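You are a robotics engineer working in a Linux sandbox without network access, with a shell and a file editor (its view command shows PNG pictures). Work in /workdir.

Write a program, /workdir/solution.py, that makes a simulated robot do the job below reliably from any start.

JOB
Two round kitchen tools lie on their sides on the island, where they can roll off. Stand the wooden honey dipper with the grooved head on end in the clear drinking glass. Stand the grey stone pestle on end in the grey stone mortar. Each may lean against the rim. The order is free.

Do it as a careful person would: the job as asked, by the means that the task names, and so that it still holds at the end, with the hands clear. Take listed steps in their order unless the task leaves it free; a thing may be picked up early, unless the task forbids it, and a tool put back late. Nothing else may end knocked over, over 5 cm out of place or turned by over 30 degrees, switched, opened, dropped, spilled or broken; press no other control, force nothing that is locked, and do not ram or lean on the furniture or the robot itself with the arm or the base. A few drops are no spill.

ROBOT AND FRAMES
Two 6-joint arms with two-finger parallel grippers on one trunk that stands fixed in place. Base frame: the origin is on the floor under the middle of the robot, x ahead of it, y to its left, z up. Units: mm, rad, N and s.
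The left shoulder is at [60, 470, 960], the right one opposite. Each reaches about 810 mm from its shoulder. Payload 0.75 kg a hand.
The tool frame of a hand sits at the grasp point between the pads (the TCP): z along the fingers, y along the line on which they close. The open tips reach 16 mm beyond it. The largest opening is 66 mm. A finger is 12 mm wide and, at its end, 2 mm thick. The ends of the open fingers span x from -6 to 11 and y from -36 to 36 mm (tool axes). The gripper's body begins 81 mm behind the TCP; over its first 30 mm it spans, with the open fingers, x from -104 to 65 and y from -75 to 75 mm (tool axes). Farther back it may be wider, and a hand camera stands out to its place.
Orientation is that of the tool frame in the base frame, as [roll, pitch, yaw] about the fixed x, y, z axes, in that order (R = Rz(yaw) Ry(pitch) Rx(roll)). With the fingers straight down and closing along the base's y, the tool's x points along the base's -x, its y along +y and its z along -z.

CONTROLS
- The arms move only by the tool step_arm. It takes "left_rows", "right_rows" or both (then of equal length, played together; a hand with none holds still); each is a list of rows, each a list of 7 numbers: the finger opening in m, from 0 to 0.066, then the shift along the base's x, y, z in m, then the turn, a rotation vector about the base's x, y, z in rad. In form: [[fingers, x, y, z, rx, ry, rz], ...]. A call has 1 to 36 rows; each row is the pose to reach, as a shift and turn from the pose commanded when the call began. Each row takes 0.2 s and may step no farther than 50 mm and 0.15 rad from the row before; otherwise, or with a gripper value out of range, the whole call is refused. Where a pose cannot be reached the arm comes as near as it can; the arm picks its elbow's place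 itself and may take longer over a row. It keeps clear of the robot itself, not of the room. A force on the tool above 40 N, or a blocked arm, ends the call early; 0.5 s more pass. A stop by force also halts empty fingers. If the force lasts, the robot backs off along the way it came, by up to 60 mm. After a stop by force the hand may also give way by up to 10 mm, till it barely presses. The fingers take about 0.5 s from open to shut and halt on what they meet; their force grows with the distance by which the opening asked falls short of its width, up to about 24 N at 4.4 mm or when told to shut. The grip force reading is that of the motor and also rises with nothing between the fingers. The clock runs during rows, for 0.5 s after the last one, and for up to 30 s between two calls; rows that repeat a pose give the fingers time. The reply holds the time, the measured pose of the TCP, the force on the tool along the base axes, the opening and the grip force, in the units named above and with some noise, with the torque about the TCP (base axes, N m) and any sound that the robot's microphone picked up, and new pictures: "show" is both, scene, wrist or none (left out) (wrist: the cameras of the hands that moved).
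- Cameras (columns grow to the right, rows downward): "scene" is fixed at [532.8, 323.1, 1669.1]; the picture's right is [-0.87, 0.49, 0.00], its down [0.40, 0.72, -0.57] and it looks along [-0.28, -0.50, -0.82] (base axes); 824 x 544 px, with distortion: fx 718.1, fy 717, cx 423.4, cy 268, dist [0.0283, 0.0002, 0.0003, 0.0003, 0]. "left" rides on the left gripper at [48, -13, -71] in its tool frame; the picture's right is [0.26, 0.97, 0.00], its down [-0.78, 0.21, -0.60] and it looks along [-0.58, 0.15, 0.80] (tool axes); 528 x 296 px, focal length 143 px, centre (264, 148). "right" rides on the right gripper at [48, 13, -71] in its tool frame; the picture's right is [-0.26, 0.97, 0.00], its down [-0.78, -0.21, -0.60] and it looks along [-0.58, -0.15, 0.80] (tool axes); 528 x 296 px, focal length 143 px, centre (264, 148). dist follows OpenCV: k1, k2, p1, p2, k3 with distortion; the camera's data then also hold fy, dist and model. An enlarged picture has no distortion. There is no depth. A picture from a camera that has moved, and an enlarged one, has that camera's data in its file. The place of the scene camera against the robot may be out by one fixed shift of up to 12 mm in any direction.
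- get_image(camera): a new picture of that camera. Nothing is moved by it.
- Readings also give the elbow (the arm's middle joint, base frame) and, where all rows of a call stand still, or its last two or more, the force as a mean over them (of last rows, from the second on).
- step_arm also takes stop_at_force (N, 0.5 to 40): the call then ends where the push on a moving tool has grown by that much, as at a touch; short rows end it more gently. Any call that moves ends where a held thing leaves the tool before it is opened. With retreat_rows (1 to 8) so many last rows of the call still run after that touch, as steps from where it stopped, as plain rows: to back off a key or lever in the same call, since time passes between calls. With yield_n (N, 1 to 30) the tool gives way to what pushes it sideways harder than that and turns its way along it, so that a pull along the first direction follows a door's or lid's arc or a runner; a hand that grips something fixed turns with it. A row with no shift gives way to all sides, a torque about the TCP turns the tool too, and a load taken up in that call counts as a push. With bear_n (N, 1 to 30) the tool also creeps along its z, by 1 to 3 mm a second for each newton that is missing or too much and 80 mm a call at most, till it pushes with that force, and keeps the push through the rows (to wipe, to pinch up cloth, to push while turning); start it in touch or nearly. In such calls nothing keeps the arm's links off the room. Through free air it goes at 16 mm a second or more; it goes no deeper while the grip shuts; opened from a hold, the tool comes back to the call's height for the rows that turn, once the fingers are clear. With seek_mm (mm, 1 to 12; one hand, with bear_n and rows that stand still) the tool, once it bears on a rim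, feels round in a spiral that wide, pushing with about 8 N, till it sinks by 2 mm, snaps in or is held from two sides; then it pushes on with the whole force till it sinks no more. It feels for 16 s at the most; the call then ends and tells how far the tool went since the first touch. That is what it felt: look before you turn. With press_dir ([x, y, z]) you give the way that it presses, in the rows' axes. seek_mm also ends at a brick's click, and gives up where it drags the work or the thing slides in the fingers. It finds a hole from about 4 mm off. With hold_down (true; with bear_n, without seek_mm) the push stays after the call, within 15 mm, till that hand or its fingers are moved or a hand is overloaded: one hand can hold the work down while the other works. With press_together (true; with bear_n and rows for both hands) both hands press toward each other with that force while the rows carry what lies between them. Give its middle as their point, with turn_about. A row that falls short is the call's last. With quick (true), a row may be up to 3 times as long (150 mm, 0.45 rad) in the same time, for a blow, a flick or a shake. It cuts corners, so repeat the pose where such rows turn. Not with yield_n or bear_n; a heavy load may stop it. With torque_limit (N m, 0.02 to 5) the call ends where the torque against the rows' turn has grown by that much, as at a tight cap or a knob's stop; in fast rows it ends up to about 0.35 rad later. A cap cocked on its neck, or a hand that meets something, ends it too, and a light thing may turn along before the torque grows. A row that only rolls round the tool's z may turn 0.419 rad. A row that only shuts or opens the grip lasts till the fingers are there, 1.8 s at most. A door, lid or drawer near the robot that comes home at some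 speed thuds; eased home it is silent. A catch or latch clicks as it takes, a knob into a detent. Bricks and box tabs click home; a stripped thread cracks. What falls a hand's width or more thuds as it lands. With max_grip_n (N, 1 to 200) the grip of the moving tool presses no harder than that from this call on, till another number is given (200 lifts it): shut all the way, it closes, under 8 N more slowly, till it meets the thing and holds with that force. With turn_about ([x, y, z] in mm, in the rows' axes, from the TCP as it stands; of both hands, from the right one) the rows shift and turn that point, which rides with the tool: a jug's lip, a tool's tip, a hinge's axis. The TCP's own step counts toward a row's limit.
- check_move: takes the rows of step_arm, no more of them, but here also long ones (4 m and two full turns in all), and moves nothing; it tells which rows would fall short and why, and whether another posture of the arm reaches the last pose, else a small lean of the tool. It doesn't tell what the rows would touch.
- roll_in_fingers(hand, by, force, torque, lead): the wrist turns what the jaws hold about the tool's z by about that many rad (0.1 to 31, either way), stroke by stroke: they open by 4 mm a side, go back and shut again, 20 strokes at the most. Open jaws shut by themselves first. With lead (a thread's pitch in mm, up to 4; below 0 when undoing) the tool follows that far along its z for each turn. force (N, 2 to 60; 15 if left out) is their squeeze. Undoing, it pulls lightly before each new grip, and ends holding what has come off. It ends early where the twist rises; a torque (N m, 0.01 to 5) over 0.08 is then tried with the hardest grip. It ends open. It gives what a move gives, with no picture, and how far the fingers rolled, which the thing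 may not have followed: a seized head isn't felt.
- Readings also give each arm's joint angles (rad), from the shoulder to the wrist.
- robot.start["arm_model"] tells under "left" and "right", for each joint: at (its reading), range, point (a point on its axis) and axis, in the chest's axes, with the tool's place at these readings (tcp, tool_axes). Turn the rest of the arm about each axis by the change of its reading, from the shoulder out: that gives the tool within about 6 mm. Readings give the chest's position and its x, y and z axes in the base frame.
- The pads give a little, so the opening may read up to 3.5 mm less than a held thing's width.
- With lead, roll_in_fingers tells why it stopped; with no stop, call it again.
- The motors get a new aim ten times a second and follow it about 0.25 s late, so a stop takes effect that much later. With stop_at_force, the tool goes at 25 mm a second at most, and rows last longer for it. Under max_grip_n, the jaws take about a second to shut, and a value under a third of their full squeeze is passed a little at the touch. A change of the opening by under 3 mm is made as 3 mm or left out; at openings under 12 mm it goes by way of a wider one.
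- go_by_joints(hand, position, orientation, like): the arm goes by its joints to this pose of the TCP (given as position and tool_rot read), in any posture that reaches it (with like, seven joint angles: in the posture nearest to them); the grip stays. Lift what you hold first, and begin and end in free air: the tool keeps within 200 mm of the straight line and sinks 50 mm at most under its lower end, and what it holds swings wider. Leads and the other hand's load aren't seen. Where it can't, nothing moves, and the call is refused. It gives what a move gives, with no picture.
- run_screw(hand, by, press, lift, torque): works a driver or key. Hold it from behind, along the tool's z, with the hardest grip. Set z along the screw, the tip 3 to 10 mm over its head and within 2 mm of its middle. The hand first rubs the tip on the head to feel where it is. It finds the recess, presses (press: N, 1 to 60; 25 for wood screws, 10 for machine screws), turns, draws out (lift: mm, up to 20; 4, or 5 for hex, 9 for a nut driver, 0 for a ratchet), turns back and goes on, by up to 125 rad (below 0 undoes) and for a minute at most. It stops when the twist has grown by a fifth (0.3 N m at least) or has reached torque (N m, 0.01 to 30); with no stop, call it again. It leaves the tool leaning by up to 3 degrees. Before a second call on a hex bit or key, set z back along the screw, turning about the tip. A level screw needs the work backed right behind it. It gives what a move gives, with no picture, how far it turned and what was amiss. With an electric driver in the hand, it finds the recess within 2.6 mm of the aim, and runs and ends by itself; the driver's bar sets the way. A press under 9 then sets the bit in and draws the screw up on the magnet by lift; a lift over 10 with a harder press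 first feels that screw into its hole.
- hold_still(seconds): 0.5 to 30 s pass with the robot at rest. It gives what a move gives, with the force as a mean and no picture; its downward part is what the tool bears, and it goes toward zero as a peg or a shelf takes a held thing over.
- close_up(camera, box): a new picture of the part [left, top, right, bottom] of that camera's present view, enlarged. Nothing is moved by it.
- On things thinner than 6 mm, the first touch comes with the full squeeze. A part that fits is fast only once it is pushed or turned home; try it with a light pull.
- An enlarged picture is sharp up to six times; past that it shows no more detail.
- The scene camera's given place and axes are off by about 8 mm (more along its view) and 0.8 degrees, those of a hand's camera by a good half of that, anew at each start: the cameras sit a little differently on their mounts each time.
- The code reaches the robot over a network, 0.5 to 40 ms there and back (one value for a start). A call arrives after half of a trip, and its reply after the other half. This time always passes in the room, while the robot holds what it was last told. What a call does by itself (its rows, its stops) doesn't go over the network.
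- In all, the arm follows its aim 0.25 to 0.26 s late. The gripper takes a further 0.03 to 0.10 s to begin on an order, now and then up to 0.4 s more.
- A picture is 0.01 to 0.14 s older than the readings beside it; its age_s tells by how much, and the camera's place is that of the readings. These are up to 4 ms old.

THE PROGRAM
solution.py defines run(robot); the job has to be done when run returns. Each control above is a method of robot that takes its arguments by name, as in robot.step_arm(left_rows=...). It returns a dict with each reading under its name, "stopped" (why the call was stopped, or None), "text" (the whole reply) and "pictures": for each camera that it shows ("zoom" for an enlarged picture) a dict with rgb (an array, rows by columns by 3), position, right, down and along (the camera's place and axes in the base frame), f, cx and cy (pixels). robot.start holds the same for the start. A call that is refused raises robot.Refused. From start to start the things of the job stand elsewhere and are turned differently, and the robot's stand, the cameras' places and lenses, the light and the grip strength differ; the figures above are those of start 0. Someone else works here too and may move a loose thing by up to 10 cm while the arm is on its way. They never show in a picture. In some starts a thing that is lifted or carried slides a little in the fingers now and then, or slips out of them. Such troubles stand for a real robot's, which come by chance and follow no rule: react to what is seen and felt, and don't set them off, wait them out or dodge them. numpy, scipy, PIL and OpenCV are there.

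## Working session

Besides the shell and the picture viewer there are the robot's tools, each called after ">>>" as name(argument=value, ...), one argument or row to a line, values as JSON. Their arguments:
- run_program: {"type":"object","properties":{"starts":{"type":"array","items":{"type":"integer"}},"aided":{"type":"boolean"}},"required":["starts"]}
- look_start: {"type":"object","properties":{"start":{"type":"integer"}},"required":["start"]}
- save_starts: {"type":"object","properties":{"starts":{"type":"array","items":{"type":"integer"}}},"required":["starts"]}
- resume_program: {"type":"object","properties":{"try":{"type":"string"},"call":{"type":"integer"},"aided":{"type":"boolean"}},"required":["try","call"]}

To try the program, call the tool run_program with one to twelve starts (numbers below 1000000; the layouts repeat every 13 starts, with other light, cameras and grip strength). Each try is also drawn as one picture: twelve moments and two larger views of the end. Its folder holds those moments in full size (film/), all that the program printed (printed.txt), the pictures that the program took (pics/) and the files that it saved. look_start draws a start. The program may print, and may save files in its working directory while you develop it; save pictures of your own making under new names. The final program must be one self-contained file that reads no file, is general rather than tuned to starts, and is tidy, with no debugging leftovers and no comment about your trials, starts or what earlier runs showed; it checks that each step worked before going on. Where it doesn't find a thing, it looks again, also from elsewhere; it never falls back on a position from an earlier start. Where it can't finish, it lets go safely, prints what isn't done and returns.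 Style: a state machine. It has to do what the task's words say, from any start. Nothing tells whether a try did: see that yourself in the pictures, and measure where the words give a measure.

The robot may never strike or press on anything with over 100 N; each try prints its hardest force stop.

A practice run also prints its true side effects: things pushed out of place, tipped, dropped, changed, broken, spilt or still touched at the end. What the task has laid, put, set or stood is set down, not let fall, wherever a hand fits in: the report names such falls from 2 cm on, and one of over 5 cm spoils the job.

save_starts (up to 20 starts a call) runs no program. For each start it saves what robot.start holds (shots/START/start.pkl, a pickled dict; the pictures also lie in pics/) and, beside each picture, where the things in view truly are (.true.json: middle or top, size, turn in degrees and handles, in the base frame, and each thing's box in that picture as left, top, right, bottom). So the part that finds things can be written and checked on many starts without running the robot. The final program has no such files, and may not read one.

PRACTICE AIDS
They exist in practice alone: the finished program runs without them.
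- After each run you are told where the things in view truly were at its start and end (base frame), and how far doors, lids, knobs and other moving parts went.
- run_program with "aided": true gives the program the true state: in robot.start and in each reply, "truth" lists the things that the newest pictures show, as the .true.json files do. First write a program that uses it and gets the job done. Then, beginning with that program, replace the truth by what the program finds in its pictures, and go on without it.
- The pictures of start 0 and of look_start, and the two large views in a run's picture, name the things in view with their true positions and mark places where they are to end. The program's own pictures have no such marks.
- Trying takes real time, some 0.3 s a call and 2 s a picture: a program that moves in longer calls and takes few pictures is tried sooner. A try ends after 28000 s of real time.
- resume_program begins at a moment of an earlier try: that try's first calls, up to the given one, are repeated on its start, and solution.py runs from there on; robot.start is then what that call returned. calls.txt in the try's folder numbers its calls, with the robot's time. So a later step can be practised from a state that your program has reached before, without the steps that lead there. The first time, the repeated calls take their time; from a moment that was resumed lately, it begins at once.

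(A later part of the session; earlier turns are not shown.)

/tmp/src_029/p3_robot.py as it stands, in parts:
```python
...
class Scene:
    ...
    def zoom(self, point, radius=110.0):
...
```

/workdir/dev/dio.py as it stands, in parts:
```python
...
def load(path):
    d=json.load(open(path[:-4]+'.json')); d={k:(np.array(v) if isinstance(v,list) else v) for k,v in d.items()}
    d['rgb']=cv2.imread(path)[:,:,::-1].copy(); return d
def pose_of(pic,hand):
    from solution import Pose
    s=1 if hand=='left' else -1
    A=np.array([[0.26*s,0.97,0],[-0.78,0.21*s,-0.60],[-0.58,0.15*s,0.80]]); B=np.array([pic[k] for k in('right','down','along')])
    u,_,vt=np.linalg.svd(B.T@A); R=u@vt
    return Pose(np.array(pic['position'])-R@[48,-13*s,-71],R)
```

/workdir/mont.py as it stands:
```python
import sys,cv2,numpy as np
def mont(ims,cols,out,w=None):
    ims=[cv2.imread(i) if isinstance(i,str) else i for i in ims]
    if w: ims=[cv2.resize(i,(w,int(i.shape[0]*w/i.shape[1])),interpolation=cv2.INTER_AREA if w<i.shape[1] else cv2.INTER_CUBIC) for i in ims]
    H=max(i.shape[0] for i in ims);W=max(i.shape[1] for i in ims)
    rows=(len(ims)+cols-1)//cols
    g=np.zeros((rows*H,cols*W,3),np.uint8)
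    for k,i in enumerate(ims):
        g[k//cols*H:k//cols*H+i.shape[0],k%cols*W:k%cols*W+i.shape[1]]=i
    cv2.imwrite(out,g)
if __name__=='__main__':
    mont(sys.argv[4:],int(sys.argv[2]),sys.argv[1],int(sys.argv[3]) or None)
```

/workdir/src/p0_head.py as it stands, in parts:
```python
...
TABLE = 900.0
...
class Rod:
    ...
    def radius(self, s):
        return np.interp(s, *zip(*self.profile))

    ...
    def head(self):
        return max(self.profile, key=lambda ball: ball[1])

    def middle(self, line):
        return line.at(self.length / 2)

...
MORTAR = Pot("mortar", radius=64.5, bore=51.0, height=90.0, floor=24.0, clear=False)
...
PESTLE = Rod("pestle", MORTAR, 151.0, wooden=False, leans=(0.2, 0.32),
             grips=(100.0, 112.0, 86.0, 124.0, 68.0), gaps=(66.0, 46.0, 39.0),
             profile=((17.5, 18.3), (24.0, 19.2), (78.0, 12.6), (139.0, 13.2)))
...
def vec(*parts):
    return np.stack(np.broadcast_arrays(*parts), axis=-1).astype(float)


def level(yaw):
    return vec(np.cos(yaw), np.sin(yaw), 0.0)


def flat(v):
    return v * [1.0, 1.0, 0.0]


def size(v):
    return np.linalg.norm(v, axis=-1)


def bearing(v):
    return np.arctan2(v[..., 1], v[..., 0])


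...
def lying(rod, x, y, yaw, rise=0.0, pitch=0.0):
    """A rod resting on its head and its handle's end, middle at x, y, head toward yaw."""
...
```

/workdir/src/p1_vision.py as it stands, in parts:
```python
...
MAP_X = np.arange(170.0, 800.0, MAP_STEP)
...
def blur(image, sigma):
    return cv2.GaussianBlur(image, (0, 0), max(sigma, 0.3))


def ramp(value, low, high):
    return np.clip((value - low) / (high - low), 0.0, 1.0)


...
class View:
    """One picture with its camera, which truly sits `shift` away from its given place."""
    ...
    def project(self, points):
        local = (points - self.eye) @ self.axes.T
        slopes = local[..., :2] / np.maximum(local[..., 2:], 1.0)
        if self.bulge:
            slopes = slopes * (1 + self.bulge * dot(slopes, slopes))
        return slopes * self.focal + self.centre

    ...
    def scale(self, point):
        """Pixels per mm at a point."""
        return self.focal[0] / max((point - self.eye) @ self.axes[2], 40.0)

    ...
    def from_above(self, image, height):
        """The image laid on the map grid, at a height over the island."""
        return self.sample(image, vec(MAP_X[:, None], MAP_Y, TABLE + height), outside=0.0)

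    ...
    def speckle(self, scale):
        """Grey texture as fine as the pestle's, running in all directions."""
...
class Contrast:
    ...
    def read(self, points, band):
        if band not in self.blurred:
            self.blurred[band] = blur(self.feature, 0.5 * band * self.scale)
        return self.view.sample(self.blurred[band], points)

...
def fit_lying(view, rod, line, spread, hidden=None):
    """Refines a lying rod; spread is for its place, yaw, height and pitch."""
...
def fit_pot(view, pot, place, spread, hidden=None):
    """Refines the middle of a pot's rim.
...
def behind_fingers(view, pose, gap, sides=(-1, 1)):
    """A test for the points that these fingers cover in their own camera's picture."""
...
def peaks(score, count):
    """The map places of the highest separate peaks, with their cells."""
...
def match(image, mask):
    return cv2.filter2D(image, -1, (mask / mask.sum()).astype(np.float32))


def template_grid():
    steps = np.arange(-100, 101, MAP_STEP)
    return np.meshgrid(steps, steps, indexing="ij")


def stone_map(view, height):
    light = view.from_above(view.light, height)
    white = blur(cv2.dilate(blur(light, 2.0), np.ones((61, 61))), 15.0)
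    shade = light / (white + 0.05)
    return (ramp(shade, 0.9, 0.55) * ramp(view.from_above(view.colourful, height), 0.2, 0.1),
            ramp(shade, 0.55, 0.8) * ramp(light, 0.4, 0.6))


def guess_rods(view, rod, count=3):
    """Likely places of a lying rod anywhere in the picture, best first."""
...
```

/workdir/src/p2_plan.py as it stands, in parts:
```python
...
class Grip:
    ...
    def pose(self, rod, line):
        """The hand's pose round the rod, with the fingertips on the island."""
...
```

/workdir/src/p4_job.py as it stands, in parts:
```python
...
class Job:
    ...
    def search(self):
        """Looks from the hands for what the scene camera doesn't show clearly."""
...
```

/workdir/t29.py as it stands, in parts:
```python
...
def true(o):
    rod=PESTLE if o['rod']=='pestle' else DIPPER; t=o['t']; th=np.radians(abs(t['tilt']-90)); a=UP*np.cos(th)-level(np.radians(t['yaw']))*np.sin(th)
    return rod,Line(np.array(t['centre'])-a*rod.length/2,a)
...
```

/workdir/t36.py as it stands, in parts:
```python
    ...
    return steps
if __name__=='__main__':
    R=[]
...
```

View /workdir/m.png

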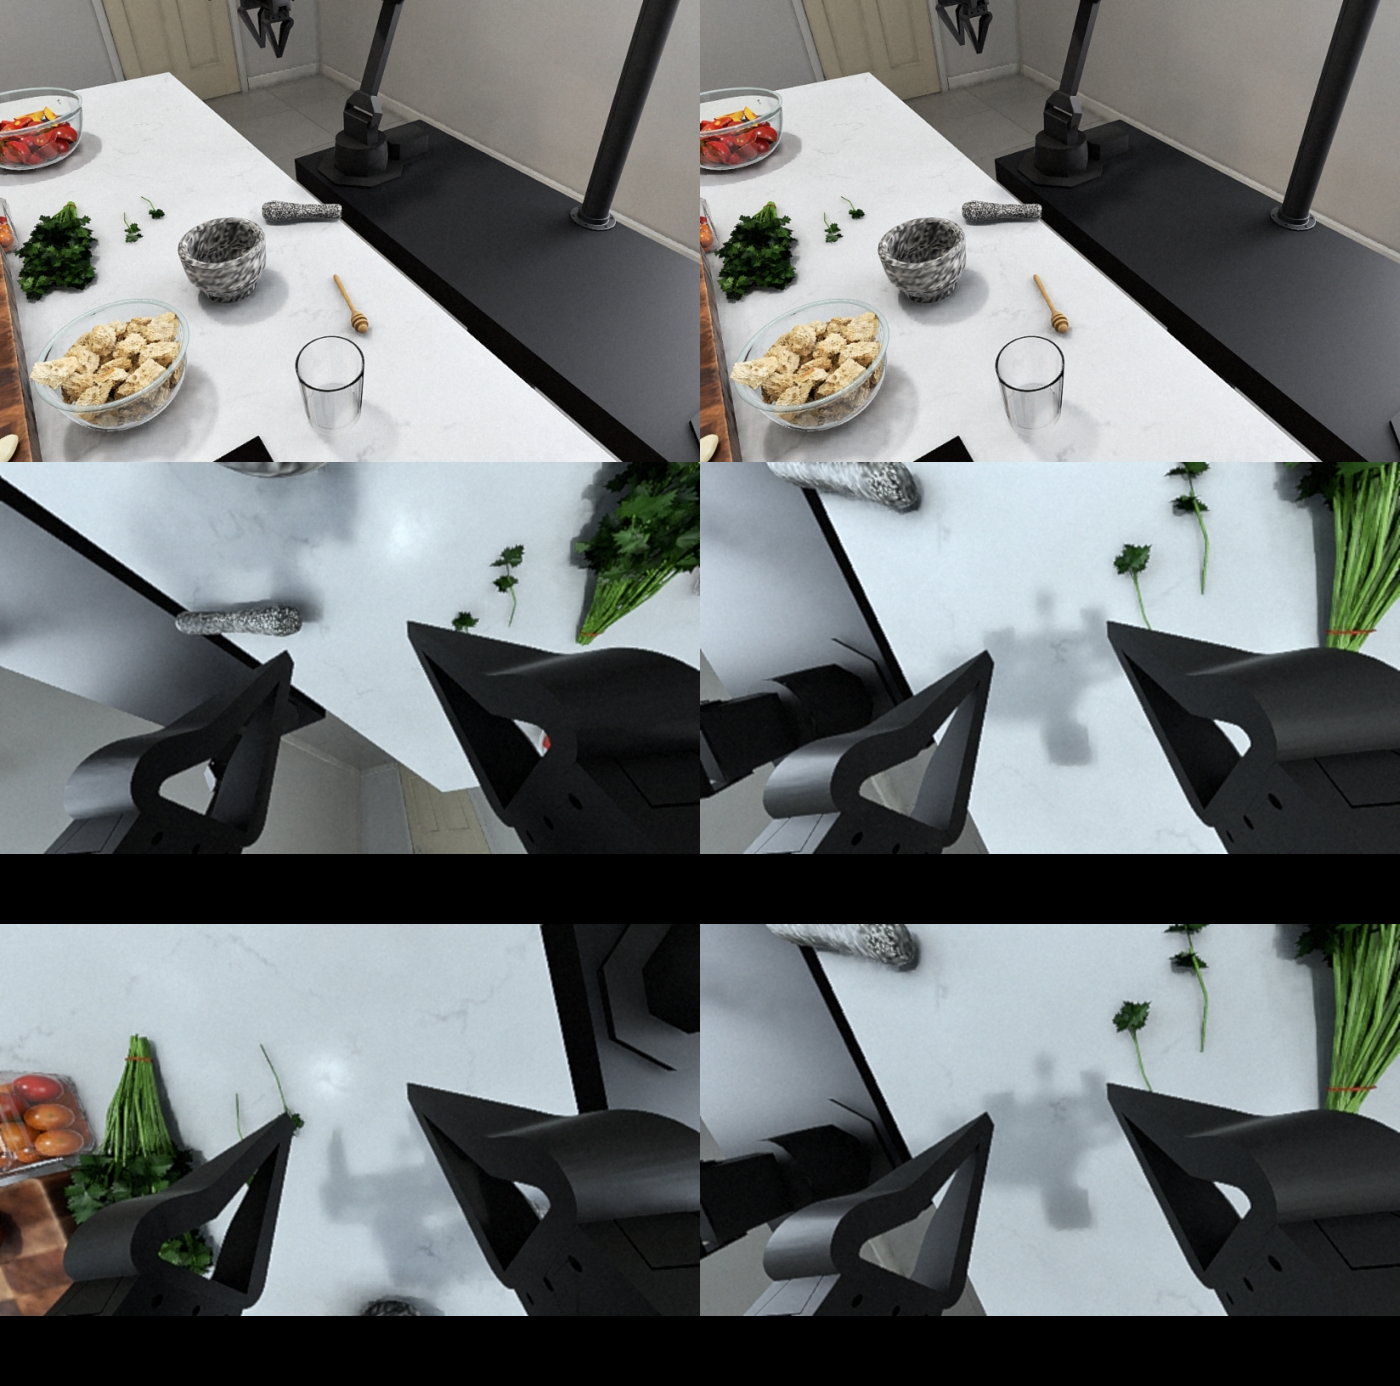

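```bash
cd /workdir && cat dev/dio.py; cat > t37.py <<'EOF'
import sys,glob,os,json; sys.path.insert(0,'dev')
from dio import *; from solution import *
R='runs/029_start120/pics/'
fs=sorted(glob.glob(R+'*.png'))[:14]; print([os.path.basename(f) for f in fs])
v=View(load(sorted(glob.glob(R+'*_scene.png'))[1]))
for g in guess_rods(v,PESTLE): print('guess',PESTLE.middle(g).round(),np.degrees(bearing(-g.axis)).round())
zs=sorted(glob.glob(R+'*_zoom.png'))[:6]
G=guess_rods(v,PESTLE)
for g,z in zip(G,zs[2:]):
    near=View(load(z)); tr=lying(PESTLE,*PESTLE.middle(g)[:2],bearing(g.axis))
    for l in(g,tr):
        f,s=fit_lying(near,PESTLE,l,(10.,.12,1.,.01)); print(z[-12:],PESTLE.middle(f).round(),np.degrees(bearing(-f.axis)).round(),round(s,2))
p=load(R+'014_right.png'); v=View(p); pose=pose_of(p,'right'); cov=behind_fingers(v,pose,66)
print(pose.at)
for g in guess_rods(v,PESTLE):
    print('guess',PESTLE.middle(g).round(),np.degrees(bearing(-g.axis)).round()); tr=lying(PESTLE,*PESTLE.middle(g)[:2],bearing(g.axis))
    for l in(g,tr):
        f,s=fit_lying(v,PESTLE,l,(10.,.12,1.,.01),cov); print('   ',PESTLE.middle(f).round(),np.degrees(bearing(-f.axis)).round(),round(s,2))
EOF
python t37.py
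```

```text
import json,cv2,numpy as np,pickle
def load(path):
    d=json.load(open(path[:-4]+'.json')); d={k:(np.array(v) if isinstance(v,list) else v) for k,v in d.items()}
    d['rgb']=cv2.imread(path)[:,:,::-1].copy(); return d
def pose_of(pic,hand):
    from solution import Pose
    s=1 if hand=='left' else -1
    A=np.array([[0.26*s,0.97,0],[-0.78,0.21*s,-0.60],[-0.58,0.15*s,0.80]]); B=np.array([pic[k] for k in('right','down','along')])
    u,_,vt=np.linalg.svd(B.T@A); R=u@vt
    return Pose(np.array(pic['position'])-R@[48,-13*s,-71],R)
['000_left.png', '000_right.png', '000_scene.png', '004_scene.png', '005_zoom.png', '006_zoom.png', '007_zoom.png', '008_zoom.png', '009_zoom.png', '010_zoom.png', '014_right.png', '019_right.png', '023_scene.png', '024_zoom.png']
guess [ 798. -614.  917.] -90.0
guess [ 756. -290.  917.] -8.0
guess [ 692. -332.  917.] 67.0
007_zoom.png [ 797. -611.  917.] -89.0 0.49
007_zoom.png [ 797. -605.  917.] 90.0 0.4
008_zoom.png [ 765. -301.  917.] -11.0 0.29
008_zoom.png [ 762. -296.  917.] 173.0 0.27
009_zoom.png [ 692. -349.  917.] 70.0 0.41
009_zoom.png [ 690. -340.  917.] -109.0 0.3
[ 472.41715696 -301.22153761 1054.95367623]
guess [ 356. -276.  917.] -30.0
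    [ 327. -270.  917.] -33.0 0.78
    [ 327. -271.  917.] 140.0 0.72
guess [ 796. -636.  917.] 75.0
    [ 796. -636.  917.] 75.0 0.0
    [ 796. -636.  917.] -105.0 0.0
guess [ 492. -478.  917.] 82.0
    [ 490. -461.  917.] 81.0 0.8
    [ 490. -466.  917.] -94.0 0.73
```

```bash
cd /workdir; cat > /tmp/v.py <<'EOF'
import sys,glob; sys.path.insert(0,'/workdir/dev'); sys.path.insert(0,'/workdir')
from dio import *; from solution import *
R='/workdir/runs/029_start120/pics/'
v=View(load(R+'014_right.png')); f=v.speckle(v.scale(vec(490,-461,917))); f2=v.speckle(v.scale(vec(330,-270,917)))
s=View(load(R+'004_scene.png')); st,mb=stone_map(s,15)
light=s.from_above(s.light,15); rough = ramp(blur(abs(light - blur(light, 2.0)), 2.0) / (blur(light, 2.0) + 0.1), 0.01, 0.06)
sp=s.from_above(s.speckle(s.scale(vec(450,0,900))),15)
for k,im in enumerate([f,f2,st,st*rough,sp,mb]): cv2.imwrite(f'/tmp/f{k}.png',(im*255).astype(np.uint8))
EOF
python /tmp/v.py; python mont.py m.png 2 620 /tmp/f[0-5].png
```

```text
(no output)
```

View /workdir/m.png

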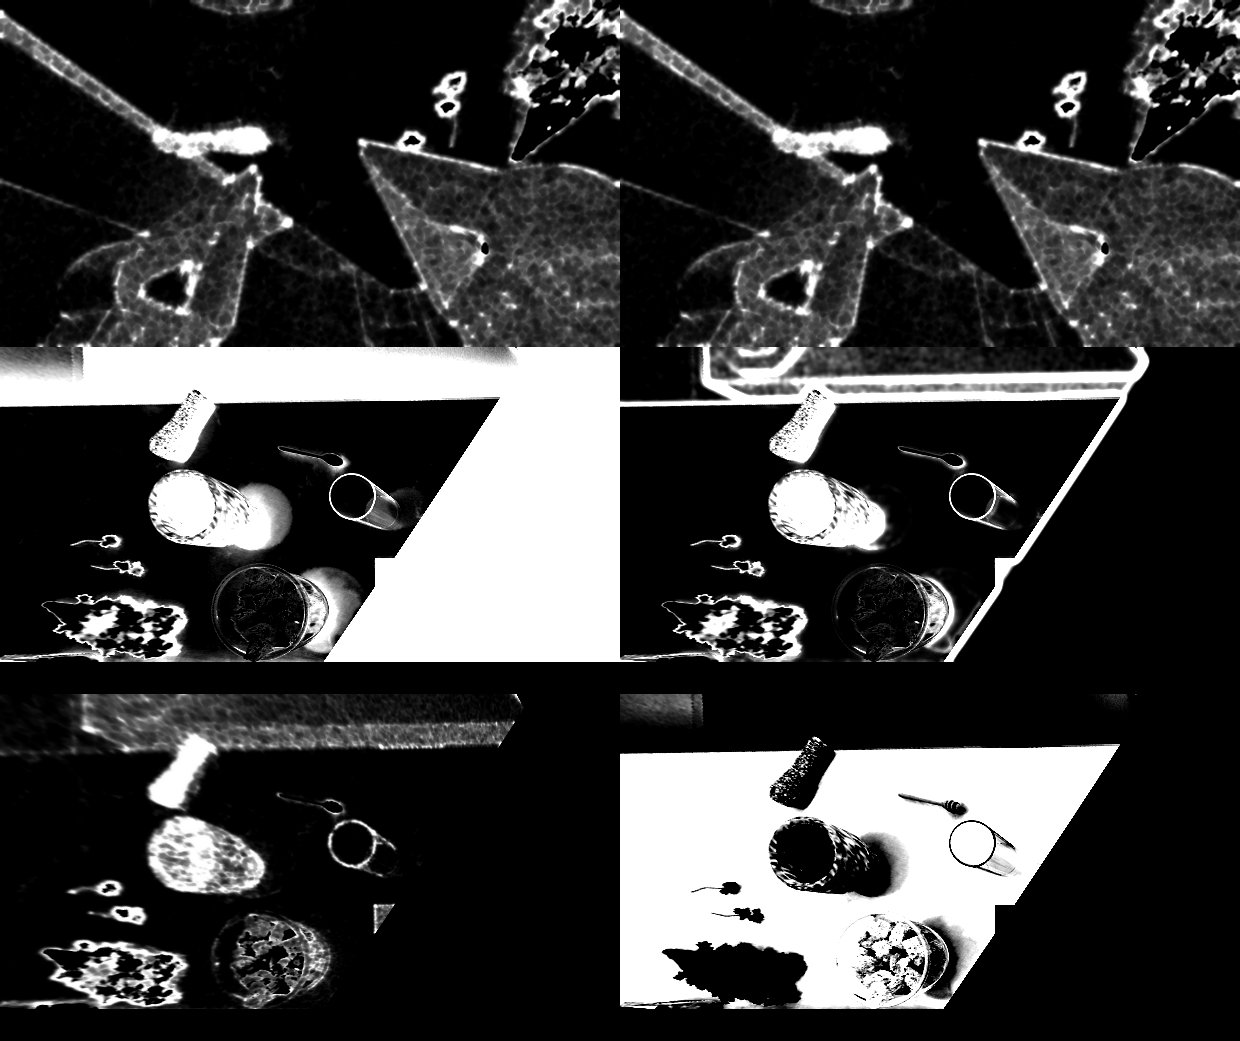

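>>> save_starts(
  starts=[200,201,202,203,204,205,206,207,208,209,210,211,212,213,214,215,216,217,218,219],
)

```text
shots/200: start.pkl, pics/000_scene.true.json, pics/000_right.true.json, pics/000_left.true.json
shots/201: start.pkl, pics/000_scene.true.json, pics/000_right.true.json, pics/000_left.true.json
shots/202: start.pkl, pics/000_scene.true.json, pics/000_right.true.json, pics/000_left.true.json
shots/203: start.pkl, pics/000_scene.true.json, pics/000_right.true.json, pics/000_left.true.json
shots/204: start.pkl, pics/000_scene.true.json, pics/000_right.true.json, pics/000_left.true.json
shots/205: start.pkl, pics/000_scene.true.json, pics/000_right.true.json, pics/000_left.true.json
shots/206: start.pkl, pics/000_scene.true.json, pics/000_right.true.json, pics/000_left.true.json
shots/207: start.pkl, pics/000_scene.true.json, pics/000_right.true.json, pics/000_left.true.json
shots/208: start.pkl, pics/000_scene.true.json, pics/000_right.true.json, pics/000_left.true.json
shots/209: start.pkl, pics/000_scene.true.json, pics/000_right.true.json, pics/000_left.true.json
shots/210: start.pkl, pics/000_scene.true.json, pics/000_right.true.json, pics/000_left.true.json
shots/211: start.pkl, pics/000_scene.true.json, pics/000_right.true.json, pics/000_left.true.json
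shots/212: start.pkl, pics/000_scene.true.json, pics/000_right.true.json, pics/000_left.true.json
shots/213: start.pkl, pics/000_scene.true.json, pics/000_right.true.json, pics/000_left.true.json
shots/214: start.pkl, pics/000_scene.true.json, pics/000_right.true.json, pics/000_left.true.json
shots/215: start.pkl, pics/000_scene.true.json, pics/000_right.true.json, pics/000_left.true.json
shots/216: start.pkl, pics/000_scene.true.json, pics/000_right.true.json, pics/000_left.true.json
shots/217: start.pkl, pics/000_scene.true.json, pics/000_right.true.json, pics/000_left.true.json
shots/218: start.pkl, pics/000_scene.true.json, pics/000_right.true.json, pics/000_left.true.json
shots/219: start.pkl, pics/000_scene.true.json, pics/000_right.true.json, pics/000_left.true.json
```

>>> save_starts(
  starts=[220,221,222,223,224,225,226,227,228,229,230,231,232,233,234,235,236,237,238,239],
)

```text
shots/220: start.pkl, pics/000_scene.true.json, pics/000_right.true.json, pics/000_left.true.json
shots/221: start.pkl, pics/000_scene.true.json, pics/000_right.true.json, pics/000_left.true.json
shots/222: start.pkl, pics/000_scene.true.json, pics/000_right.true.json, pics/000_left.true.json
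shots/223: start.pkl, pics/000_scene.true.json, pics/000_right.true.json, pics/000_left.true.json
shots/224: start.pkl, pics/000_scene.true.json, pics/000_right.true.json, pics/000_left.true.json
shots/225: start.pkl, pics/000_scene.true.json, pics/000_right.true.json, pics/000_left.true.json
shots/226: start.pkl, pics/000_scene.true.json, pics/000_right.true.json, pics/000_left.true.json
shots/227: start.pkl, pics/000_scene.true.json, pics/000_right.true.json, pics/000_left.true.json
shots/228: start.pkl, pics/000_scene.true.json, pics/000_right.true.json, pics/000_left.true.json
shots/229: start.pkl, pics/000_scene.true.json, pics/000_right.true.json, pics/000_left.true.json
shots/230: start.pkl, pics/000_scene.true.json, pics/000_right.true.json, pics/000_left.true.json
shots/231: start.pkl, pics/000_scene.true.json, pics/000_right.true.json, pics/000_left.true.json
shots/232: start.pkl, pics/000_scene.true.json, pics/000_right.true.json, pics/000_left.true.json
shots/233: start.pkl, pics/000_scene.true.json, pics/000_right.true.json, pics/000_left.true.json
shots/234: start.pkl, pics/000_scene.true.json, pics/000_right.true.json, pics/000_left.true.json
shots/235: start.pkl, pics/000_scene.true.json, pics/000_right.true.json, pics/000_left.true.json
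shots/236: start.pkl, pics/000_scene.true.json, pics/000_right.true.json, pics/000_left.true.json
shots/237: start.pkl, pics/000_scene.true.json, pics/000_right.true.json, pics/000_left.true.json
shots/238: start.pkl, pics/000_scene.true.json, pics/000_right.true.json, pics/000_left.true.json
shots/239: start.pkl, pics/000_scene.true.json, pics/000_right.true.json, pics/000_left.true.json
```

>>> save_starts(
  starts=[240,241,242,243,244,245,246,247,248,249,250,251,252,253,254,255,256,257,258,259],
)

```text
shots/240: start.pkl, pics/000_scene.true.json, pics/000_right.true.json, pics/000_left.true.json
shots/241: start.pkl, pics/000_scene.true.json, pics/000_right.true.json, pics/000_left.true.json
shots/242: start.pkl, pics/000_scene.true.json, pics/000_right.true.json, pics/000_left.true.json
shots/243: start.pkl, pics/000_scene.true.json, pics/000_right.true.json, pics/000_left.true.json
shots/244: start.pkl, pics/000_scene.true.json, pics/000_right.true.json, pics/000_left.true.json
shots/245: start.pkl, pics/000_scene.true.json, pics/000_right.true.json, pics/000_left.true.json
shots/246: start.pkl, pics/000_scene.true.json, pics/000_right.true.json, pics/000_left.true.json
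shots/247: start.pkl, pics/000_scene.true.json, pics/000_right.true.json, pics/000_left.true.json
shots/248: start.pkl, pics/000_scene.true.json, pics/000_right.true.json, pics/000_left.true.json
shots/249: start.pkl, pics/000_scene.true.json, pics/000_right.true.json, pics/000_left.true.json
shots/250: start.pkl, pics/000_scene.true.json, pics/000_right.true.json, pics/000_left.true.json
shots/251: start.pkl, pics/000_scene.true.json, pics/000_right.true.json, pics/000_left.true.json
shots/252: start.pkl, pics/000_scene.true.json, pics/000_right.true.json, pics/000_left.true.json
shots/253: start.pkl, pics/000_scene.true.json, pics/000_right.true.json, pics/000_left.true.json
shots/254: start.pkl, pics/000_scene.true.json, pics/000_right.true.json, pics/000_left.true.json
shots/255: start.pkl, pics/000_scene.true.json, pics/000_right.true.json, pics/000_left.true.json
shots/256: start.pkl, pics/000_scene.true.json, pics/000_right.true.json, pics/000_left.true.json
shots/257: start.pkl, pics/000_scene.true.json, pics/000_right.true.json, pics/000_left.true.json
shots/258: start.pkl, pics/000_scene.true.json, pics/000_right.true.json, pics/000_left.true.json
shots/259: start.pkl, pics/000_scene.true.json, pics/000_right.true.json, pics/000_left.true.json
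```

>>> save_starts(
  starts=[260,261,262,263,264,265,266,267,268,269,270,271,272,273,274,275,276,277,278,279],
)

```text
shots/260: start.pkl, pics/000_scene.true.json, pics/000_right.true.json, pics/000_left.true.json
shots/261: start.pkl, pics/000_scene.true.json, pics/000_right.true.json, pics/000_left.true.json
shots/262: start.pkl, pics/000_scene.true.json, pics/000_right.true.json, pics/000_left.true.json
shots/263: start.pkl, pics/000_scene.true.json, pics/000_right.true.json, pics/000_left.true.json
shots/264: start.pkl, pics/000_scene.true.json, pics/000_right.true.json, pics/000_left.true.json
shots/265: start.pkl, pics/000_scene.true.json, pics/000_right.true.json, pics/000_left.true.json
shots/266: start.pkl, pics/000_scene.true.json, pics/000_right.true.json, pics/000_left.true.json
shots/267: start.pkl, pics/000_scene.true.json, pics/000_right.true.json, pics/000_left.true.json
shots/268: start.pkl, pics/000_scene.true.json, pics/000_right.true.json, pics/000_left.true.json
shots/269: start.pkl, pics/000_scene.true.json, pics/000_right.true.json, pics/000_left.true.json
shots/270: start.pkl, pics/000_scene.true.json, pics/000_right.true.json, pics/000_left.true.json
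shots/271: start.pkl, pics/000_scene.true.json, pics/000_right.true.json, pics/000_left.true.json
shots/272: start.pkl, pics/000_scene.true.json, pics/000_right.true.json, pics/000_left.true.json
shots/273: start.pkl, pics/000_scene.true.json, pics/000_right.true.json, pics/000_left.true.json
shots/274: start.pkl, pics/000_scene.true.json, pics/000_right.true.json, pics/000_left.true.json
shots/275: start.pkl, pics/000_scene.true.json, pics/000_right.true.json, pics/000_left.true.json
shots/276: start.pkl, pics/000_scene.true.json, pics/000_right.true.json, pics/000_left.true.json
shots/277: start.pkl, pics/000_scene.true.json, pics/000_right.true.json, pics/000_left.true.json
shots/278: start.pkl, pics/000_scene.true.json, pics/000_right.true.json, pics/000_left.true.json
shots/279: start.pkl, pics/000_scene.true.json, pics/000_right.true.json, pics/000_left.true.json
```

```bash
cd /workdir && cat > dev/sets.py <<'EOF'
import glob,os,json,pickle,re,numpy as np
def cases():
    """(picture, kind, {name:(centre,yaw)}, opening, state)"""
    C=[]
    for d in sorted(glob.glob('/workdir/shots/*')):
        f=d+'/pics/000_scene.true.json'; j=json.load(open(f)); j=j if isinstance(j,list) else j.get('things',j)
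        C.append((d+'/pics/000_scene.png','start',{t['name']:(np.array(t['centre']),t['yaw']) for t in j if 'centre' in t and t['name'] in('pestle','honey dipper','mortar','tumbler')},66,'start'))
    for run in sorted(glob.glob('/workdir/runs/01[1-7]_*')+glob.glob('/workdir/runs/02[47]_*')+glob.glob('/workdir/runs/0[3-9]?_*')):
        if not os.path.exists(run+'/log.pkl'): continue
        T=open(run+'/trace.txt').read().split('\n'); LOG=pickle.load(open(run+'/log.pkl','rb'))
        pics=[p for p in sorted(glob.glob(run+'/pics/*.png'),key=lambda p:int(os.path.basename(p).split('_')[0])) if not os.path.basename(p).startswith('000')]
        k=-1; st=''; op=66
        for l in T:
            w=l.split()
            if l.startswith('STATE'): st=w[1]+' '+w[2]
            m=re.search(r' op (\S+)',l)
            if m: op=float(m[1])
            if len(w)>1 and w[0].isdigit() and w[1] in('close_up','get_image'):
                k+=1
                if k>=len(pics): break
                tr={t['name']:(np.array(t['centre']),t['yaw']) for t in LOG[int(w[0])-1][2].get('truth') or [] if 'centre' in t and t['name'] in('pestle','honey dipper','mortar','tumbler')}
                C.append((pics[k],os.path.basename(pics[k])[:-4].split('_')[1],tr,op,st))
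    return C
EOF
cat > t38.py <<'EOF'
import sys,glob,os,json; sys.path.insert(0,'dev')
from dio import *; from solution import *; import solution as S
from sets import cases
from multiprocessing import Pool
def guess2(view, rod, near, far, mode, count=3):
    height = rod.head[1] * 0.8
    stone, marble = stone_map(view, height)
    if rod.wooden: feature=view.from_above(view.wood, height)
    else:
        sp=view.from_above(view.speckle(view.scale(vec(450,0,TABLE))),height)
        feature={'stone':stone,'speck':sp,'both':sp*stone,'mean':(sp+sp*stone)/2}[mode]
    gx, gy = template_grid()
    yaws = np.linspace(-np.pi, np.pi, 48, endpoint=False)
    scores = []
    for yaw in yaws:
        s = rod.length / 2 - gx * np.cos(yaw) - gy * np.sin(yaw)
        core = np.clip(s, rod.profile[0][0], rod.profile[-1][0])
        side = gy * np.cos(yaw) - gx * np.sin(yaw)
        gap = np.hypot(s - core, side) - rod.radius(core)
        border = (gap > near) & (gap < far)
        halves = np.minimum(match(feature, (gap < 0) & (s < 50)), match(feature, (gap < 0) & (s > 50)))
        flanks = np.maximum(match(feature, border & (side > 0)), match(feature, border & (side < 0)))
        scores.append(halves - 0.35 * flanks - 0.5 * match(feature, border) + 0.3 * match(marble, border))
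    best = np.argmax(scores, axis=0); M=np.max(scores, axis=0); M[MAP_X>690]=-1
    return [(lying(rod, x, y, yaws[best[cell]]),M[cell]) for x, y, cell in peaks(M, count)]
V=[(4,16,'stone'),(12,24,'stone'),(10,22,'speck'),(10,22,'both'),(10,22,'mean')]
def job(c):
    v=View(load(c[0])); t=c[2]['pestle']; out=[]
    for a in V:
        G=guess2(v,PESTLE,*a,count=4); ok=[size(flat(PESTLE.middle(g)-t[0]))<50 and abs(np.sin(bearing(g.axis)-np.radians(t[1])))<0.35 for g,_ in G]
        r=ok.index(True) if any(ok) else 9
        out.append((r,G[r][1]-max(s for k,(_,s) in enumerate(G) if k!=r) if r<9 else -1))
    return out
if __name__=='__main__':
    C=[c for c in cases() if c[1] in('start','scene') and 'pestle' in c[2] and c[2]['pestle'][0][2]<930]
    seen=set(); C2=[]
    for c in C:
        key=(os.path.dirname(c[0]),tuple((c[2]['pestle'][0]//8).tolist()))
        if key not in seen: seen.add(key); C2.append(c)
    C=C2; print(len(C)); R=np.array(Pool(2).map(job,C))
    for k,a in enumerate(V): print(a,np.bincount(R[:,k,0].astype(int)),np.percentile(R[:,k,1],[5,10,25,50]).round(2),[C[i][0][9:].replace('/pics','').replace('_scene.png','') for i in np.flatnonzero(R[:,k,0]>2)][:12])
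EOF
time timeout 575 python t38.py
```

```text
242
real	9m35.014s
user	0m0.808s
sys	0m0.086s
```

```bash
cd /workdir && nproc && pkill -f t38.py; sed -i 's/^def guess2/cv2.setNumThreads(1)\ndef guess2/' t38.py && (OMP_NUM_THREADS=1 OPENBLAS_NUM_THREADS=1 nohup python t38.py > /tmp/t38.out 2>&1 &) ; cat runs/029_start128/calls.txt | awk '{printf "%s:%s%s ",$1,$2,substr($4,1,1)}' | cut -c1-2500
```

```text
2
1:3.6s 2:3.6g 3:3.8c 4:4.0c 5:6.2c 6:9.0c 7:17.7s 8:20.6s 9:20.6g 10:22.7s 11:22.7g 12:23.9s 13:24.8s 14:25.9s 15:27.1s 16:28.2s 17:29.4s 18:30.1s 19:30.1g 20:31.1s 21:32.0s 22:32.9s 23:34.2s 24:35.8s 25:36.9s 26:38.9s 27:39.6s 28:40.7s 29:42.2s 30:49.9s 31:52.6s 32:52.6g 33:52.7c 34:52.8c 35:53.0c 36:55.7c 37:58.7c 38:67.5s 39:70.4s 40:70.4g 41:72.5s 42:72.6g 43:73.8s 44:74.7s 45:75.8s 46:76.9s 47:78.0s 48:78.8s 49:78.8g 50:79.8s 51:80.7s 52:81.8s 53:83.3s 54:84.4s 55:86.6s 56:87.3s 57:88.6s 58:89.7s 59:97.5s 60:100.4s 61:100.4g 62:100.4c 63:100.6c 64:100.7c 65:103.1c 66:105.6c 67:113.0s 68:113.0g 69:115.3s 70:115.3g 71:117.2s 72:118.1s 73:119.6s 74:125.3s 75:125.3g 76:125.3c 77:125.5c 78:125.6c 79:127.8c 80:128.5c 81:130.9c 82:140.2s 83:140.2g 84:142.2s 85:142.2g 86:144.2s 87:151.3s 88:151.3g 89:151.3c 90:151.5c 91:151.6c 92:154.0c 93:154.8c 94:155.5c 95:158.3c 96:165.6s 97:165.6g 98:175.8s 99:183.6s 100:186.7s 101:186.7g 102:197.9s 103:200.8s 104:208.5s 105:211.0s 106:211.0g 107:222.4s 108:224.9s 109:233.1s 110:234.4s 111:234.4g 112:235.8s 113:243.5s 114:244.9s 115:244.9g 116:244.9c 117:245.0c 118:245.1c 119:247.7c 120:248.4c 121:249.1c 122:251.9c 123:261.6s 124:264.3s 125:264.3g 126:265.5s 127:273.2s 128:275.9s 129:275.9g 130:275.9c 131:276.1c 132:276.2c 133:278.7c 134:279.4c 135:280.1c 136:282.8c 137:292.7s 138:295.0s 139:295.1g 140:297.1s 141:297.1g 142:298.3s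 143:299.2s 144:300.3s 145:301.4s 146:302.5s 147:303.3s 148:303.3g 149:304.2s 150:304.9s 151:305.7s 152:306.8s 153:307.9s 154:309.4s 155:310.5s 156:312.7s 157:313.4s 158:314.5s 159:316.0s 160:323.8s 161:325.9s 162:325.9g 163:325.9c 164:326.0c 165:326.1c 166:328.8c 167:329.6c 168:330.3c 169:331.1c 170:333.4c 171:343.6s 172:345.9s 173:345.9g 174:347.9s 175:347.9g 176:349.1s 177:350.0s 178:351.1s 179:352.2s 180:353.4s 181:354.1s 182:354.1g 183:355.1s 184:356.2s 185:357.1s 186:358.0s 187:359.5s 188:360.6s 189:363.4s 190:363.4g 191:371.4s 192:373.8s 193:373.8g 194:374.0c 195:375.7s 196:377.4s 197:379.1s 198:379.1g 199:379.4c 200:381.2s 201:382.3s 202:383.4s 203:384.5s 204:385.7s 205:386.8s 206:387.9s 207:388.6s 208:389.9s 209:391.2s 210:392.4s 211:393.5s 212:394.6s 213:395.7s 214:396.4s 215:397.7s 216:398.9s 217:401.2s 218:407.1s 219:407.1g 220:407.1c 221:407.3c 222:407.4c 223:409.9c 224:410.6c 225:411.4c 
```

View /workdir/runs/029_start128/film.png

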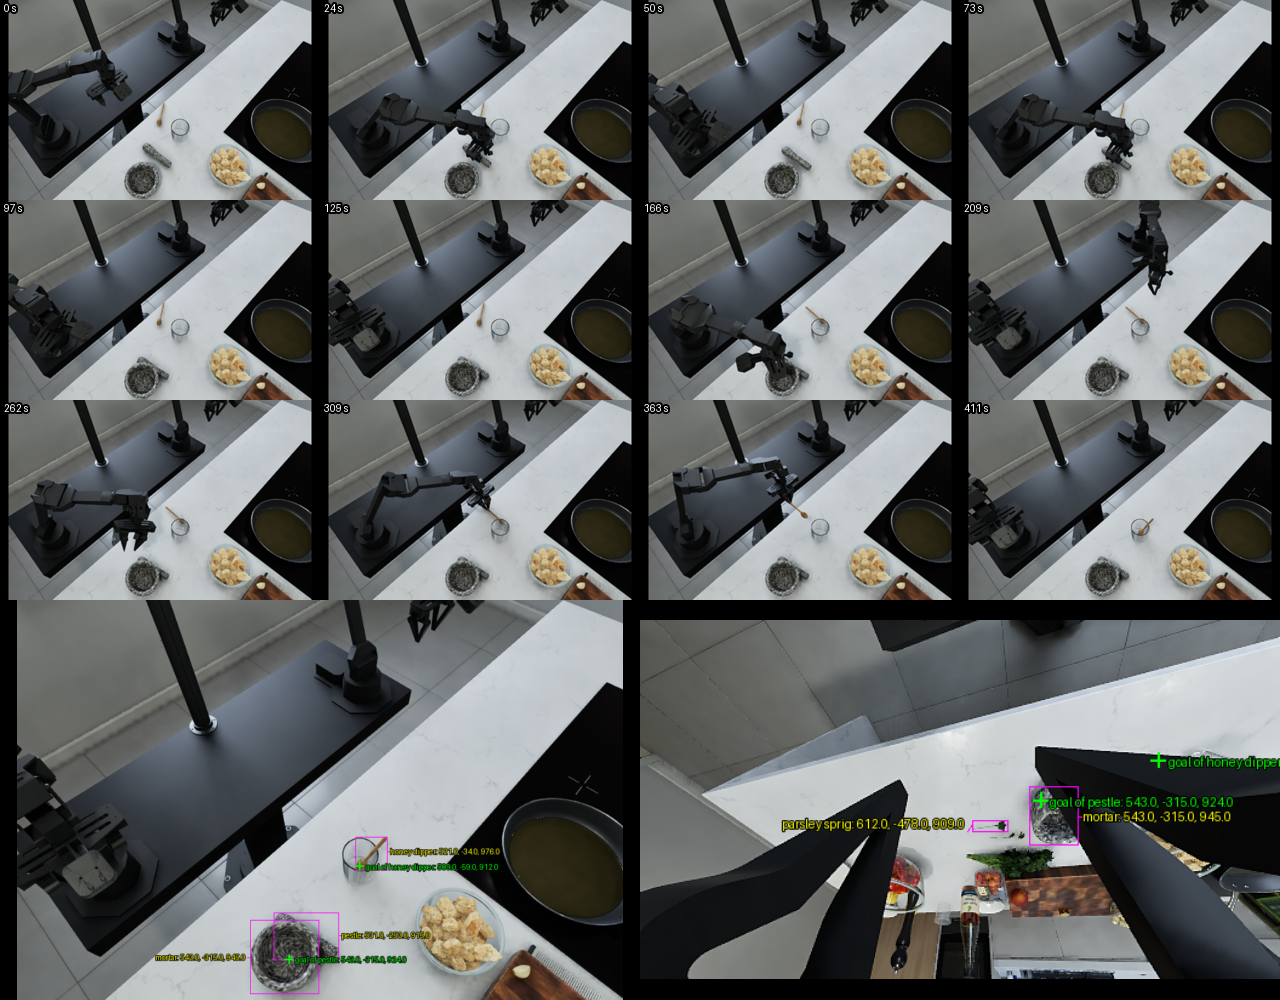

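```bash
cd /workdir; cat > /tmp/v.py <<'EOF'
import sys,glob; sys.path.insert(0,'/workdir/dev'); sys.path.insert(0,'/workdir')
from dio import *; from solution import *
out=[]
for k,f in enumerate(['/workdir/runs/029_start120/pics/005_zoom.png',sorted(glob.glob('/workdir/runs/026_start102/pics/*zoom.png'))[0]]):
    v=View(load(f)); g=[vec(521,-172,990),vec(547,-323,990)][k]; rim,s=fit_pot(v,MORTAR,g,14.); print(rim,s,v.rgb.shape)
    im=np.ascontiguousarray(v.rgb.astype(np.uint8)[:,:,::-1])
    for z,r in((90,64.5),(70,64),(50,59),(30,49),(15,40),(0,40)):
        for u in v.project(vec(rim[0],rim[1],TABLE+z)+r*level(np.arange(0,6.3,.07))): cv2.circle(im,tuple(u.round().astype(int).tolist()),1,(0,0,255),-1)
    cv2.imwrite(f'/tmp/f{k}.png',im)
EOF
python /tmp/v.py; python mont.py m.png 2 620 /tmp/f[01].png; cat /tmp/t38.out
```

```text
[ 515.1269761 -169.7292983  990.       ] 0.8730158730158729 (543, 824, 3)
[ 555.7310036  -318.01058187  990.        ] 0.7521186440677966 (543, 824, 3)
242
```

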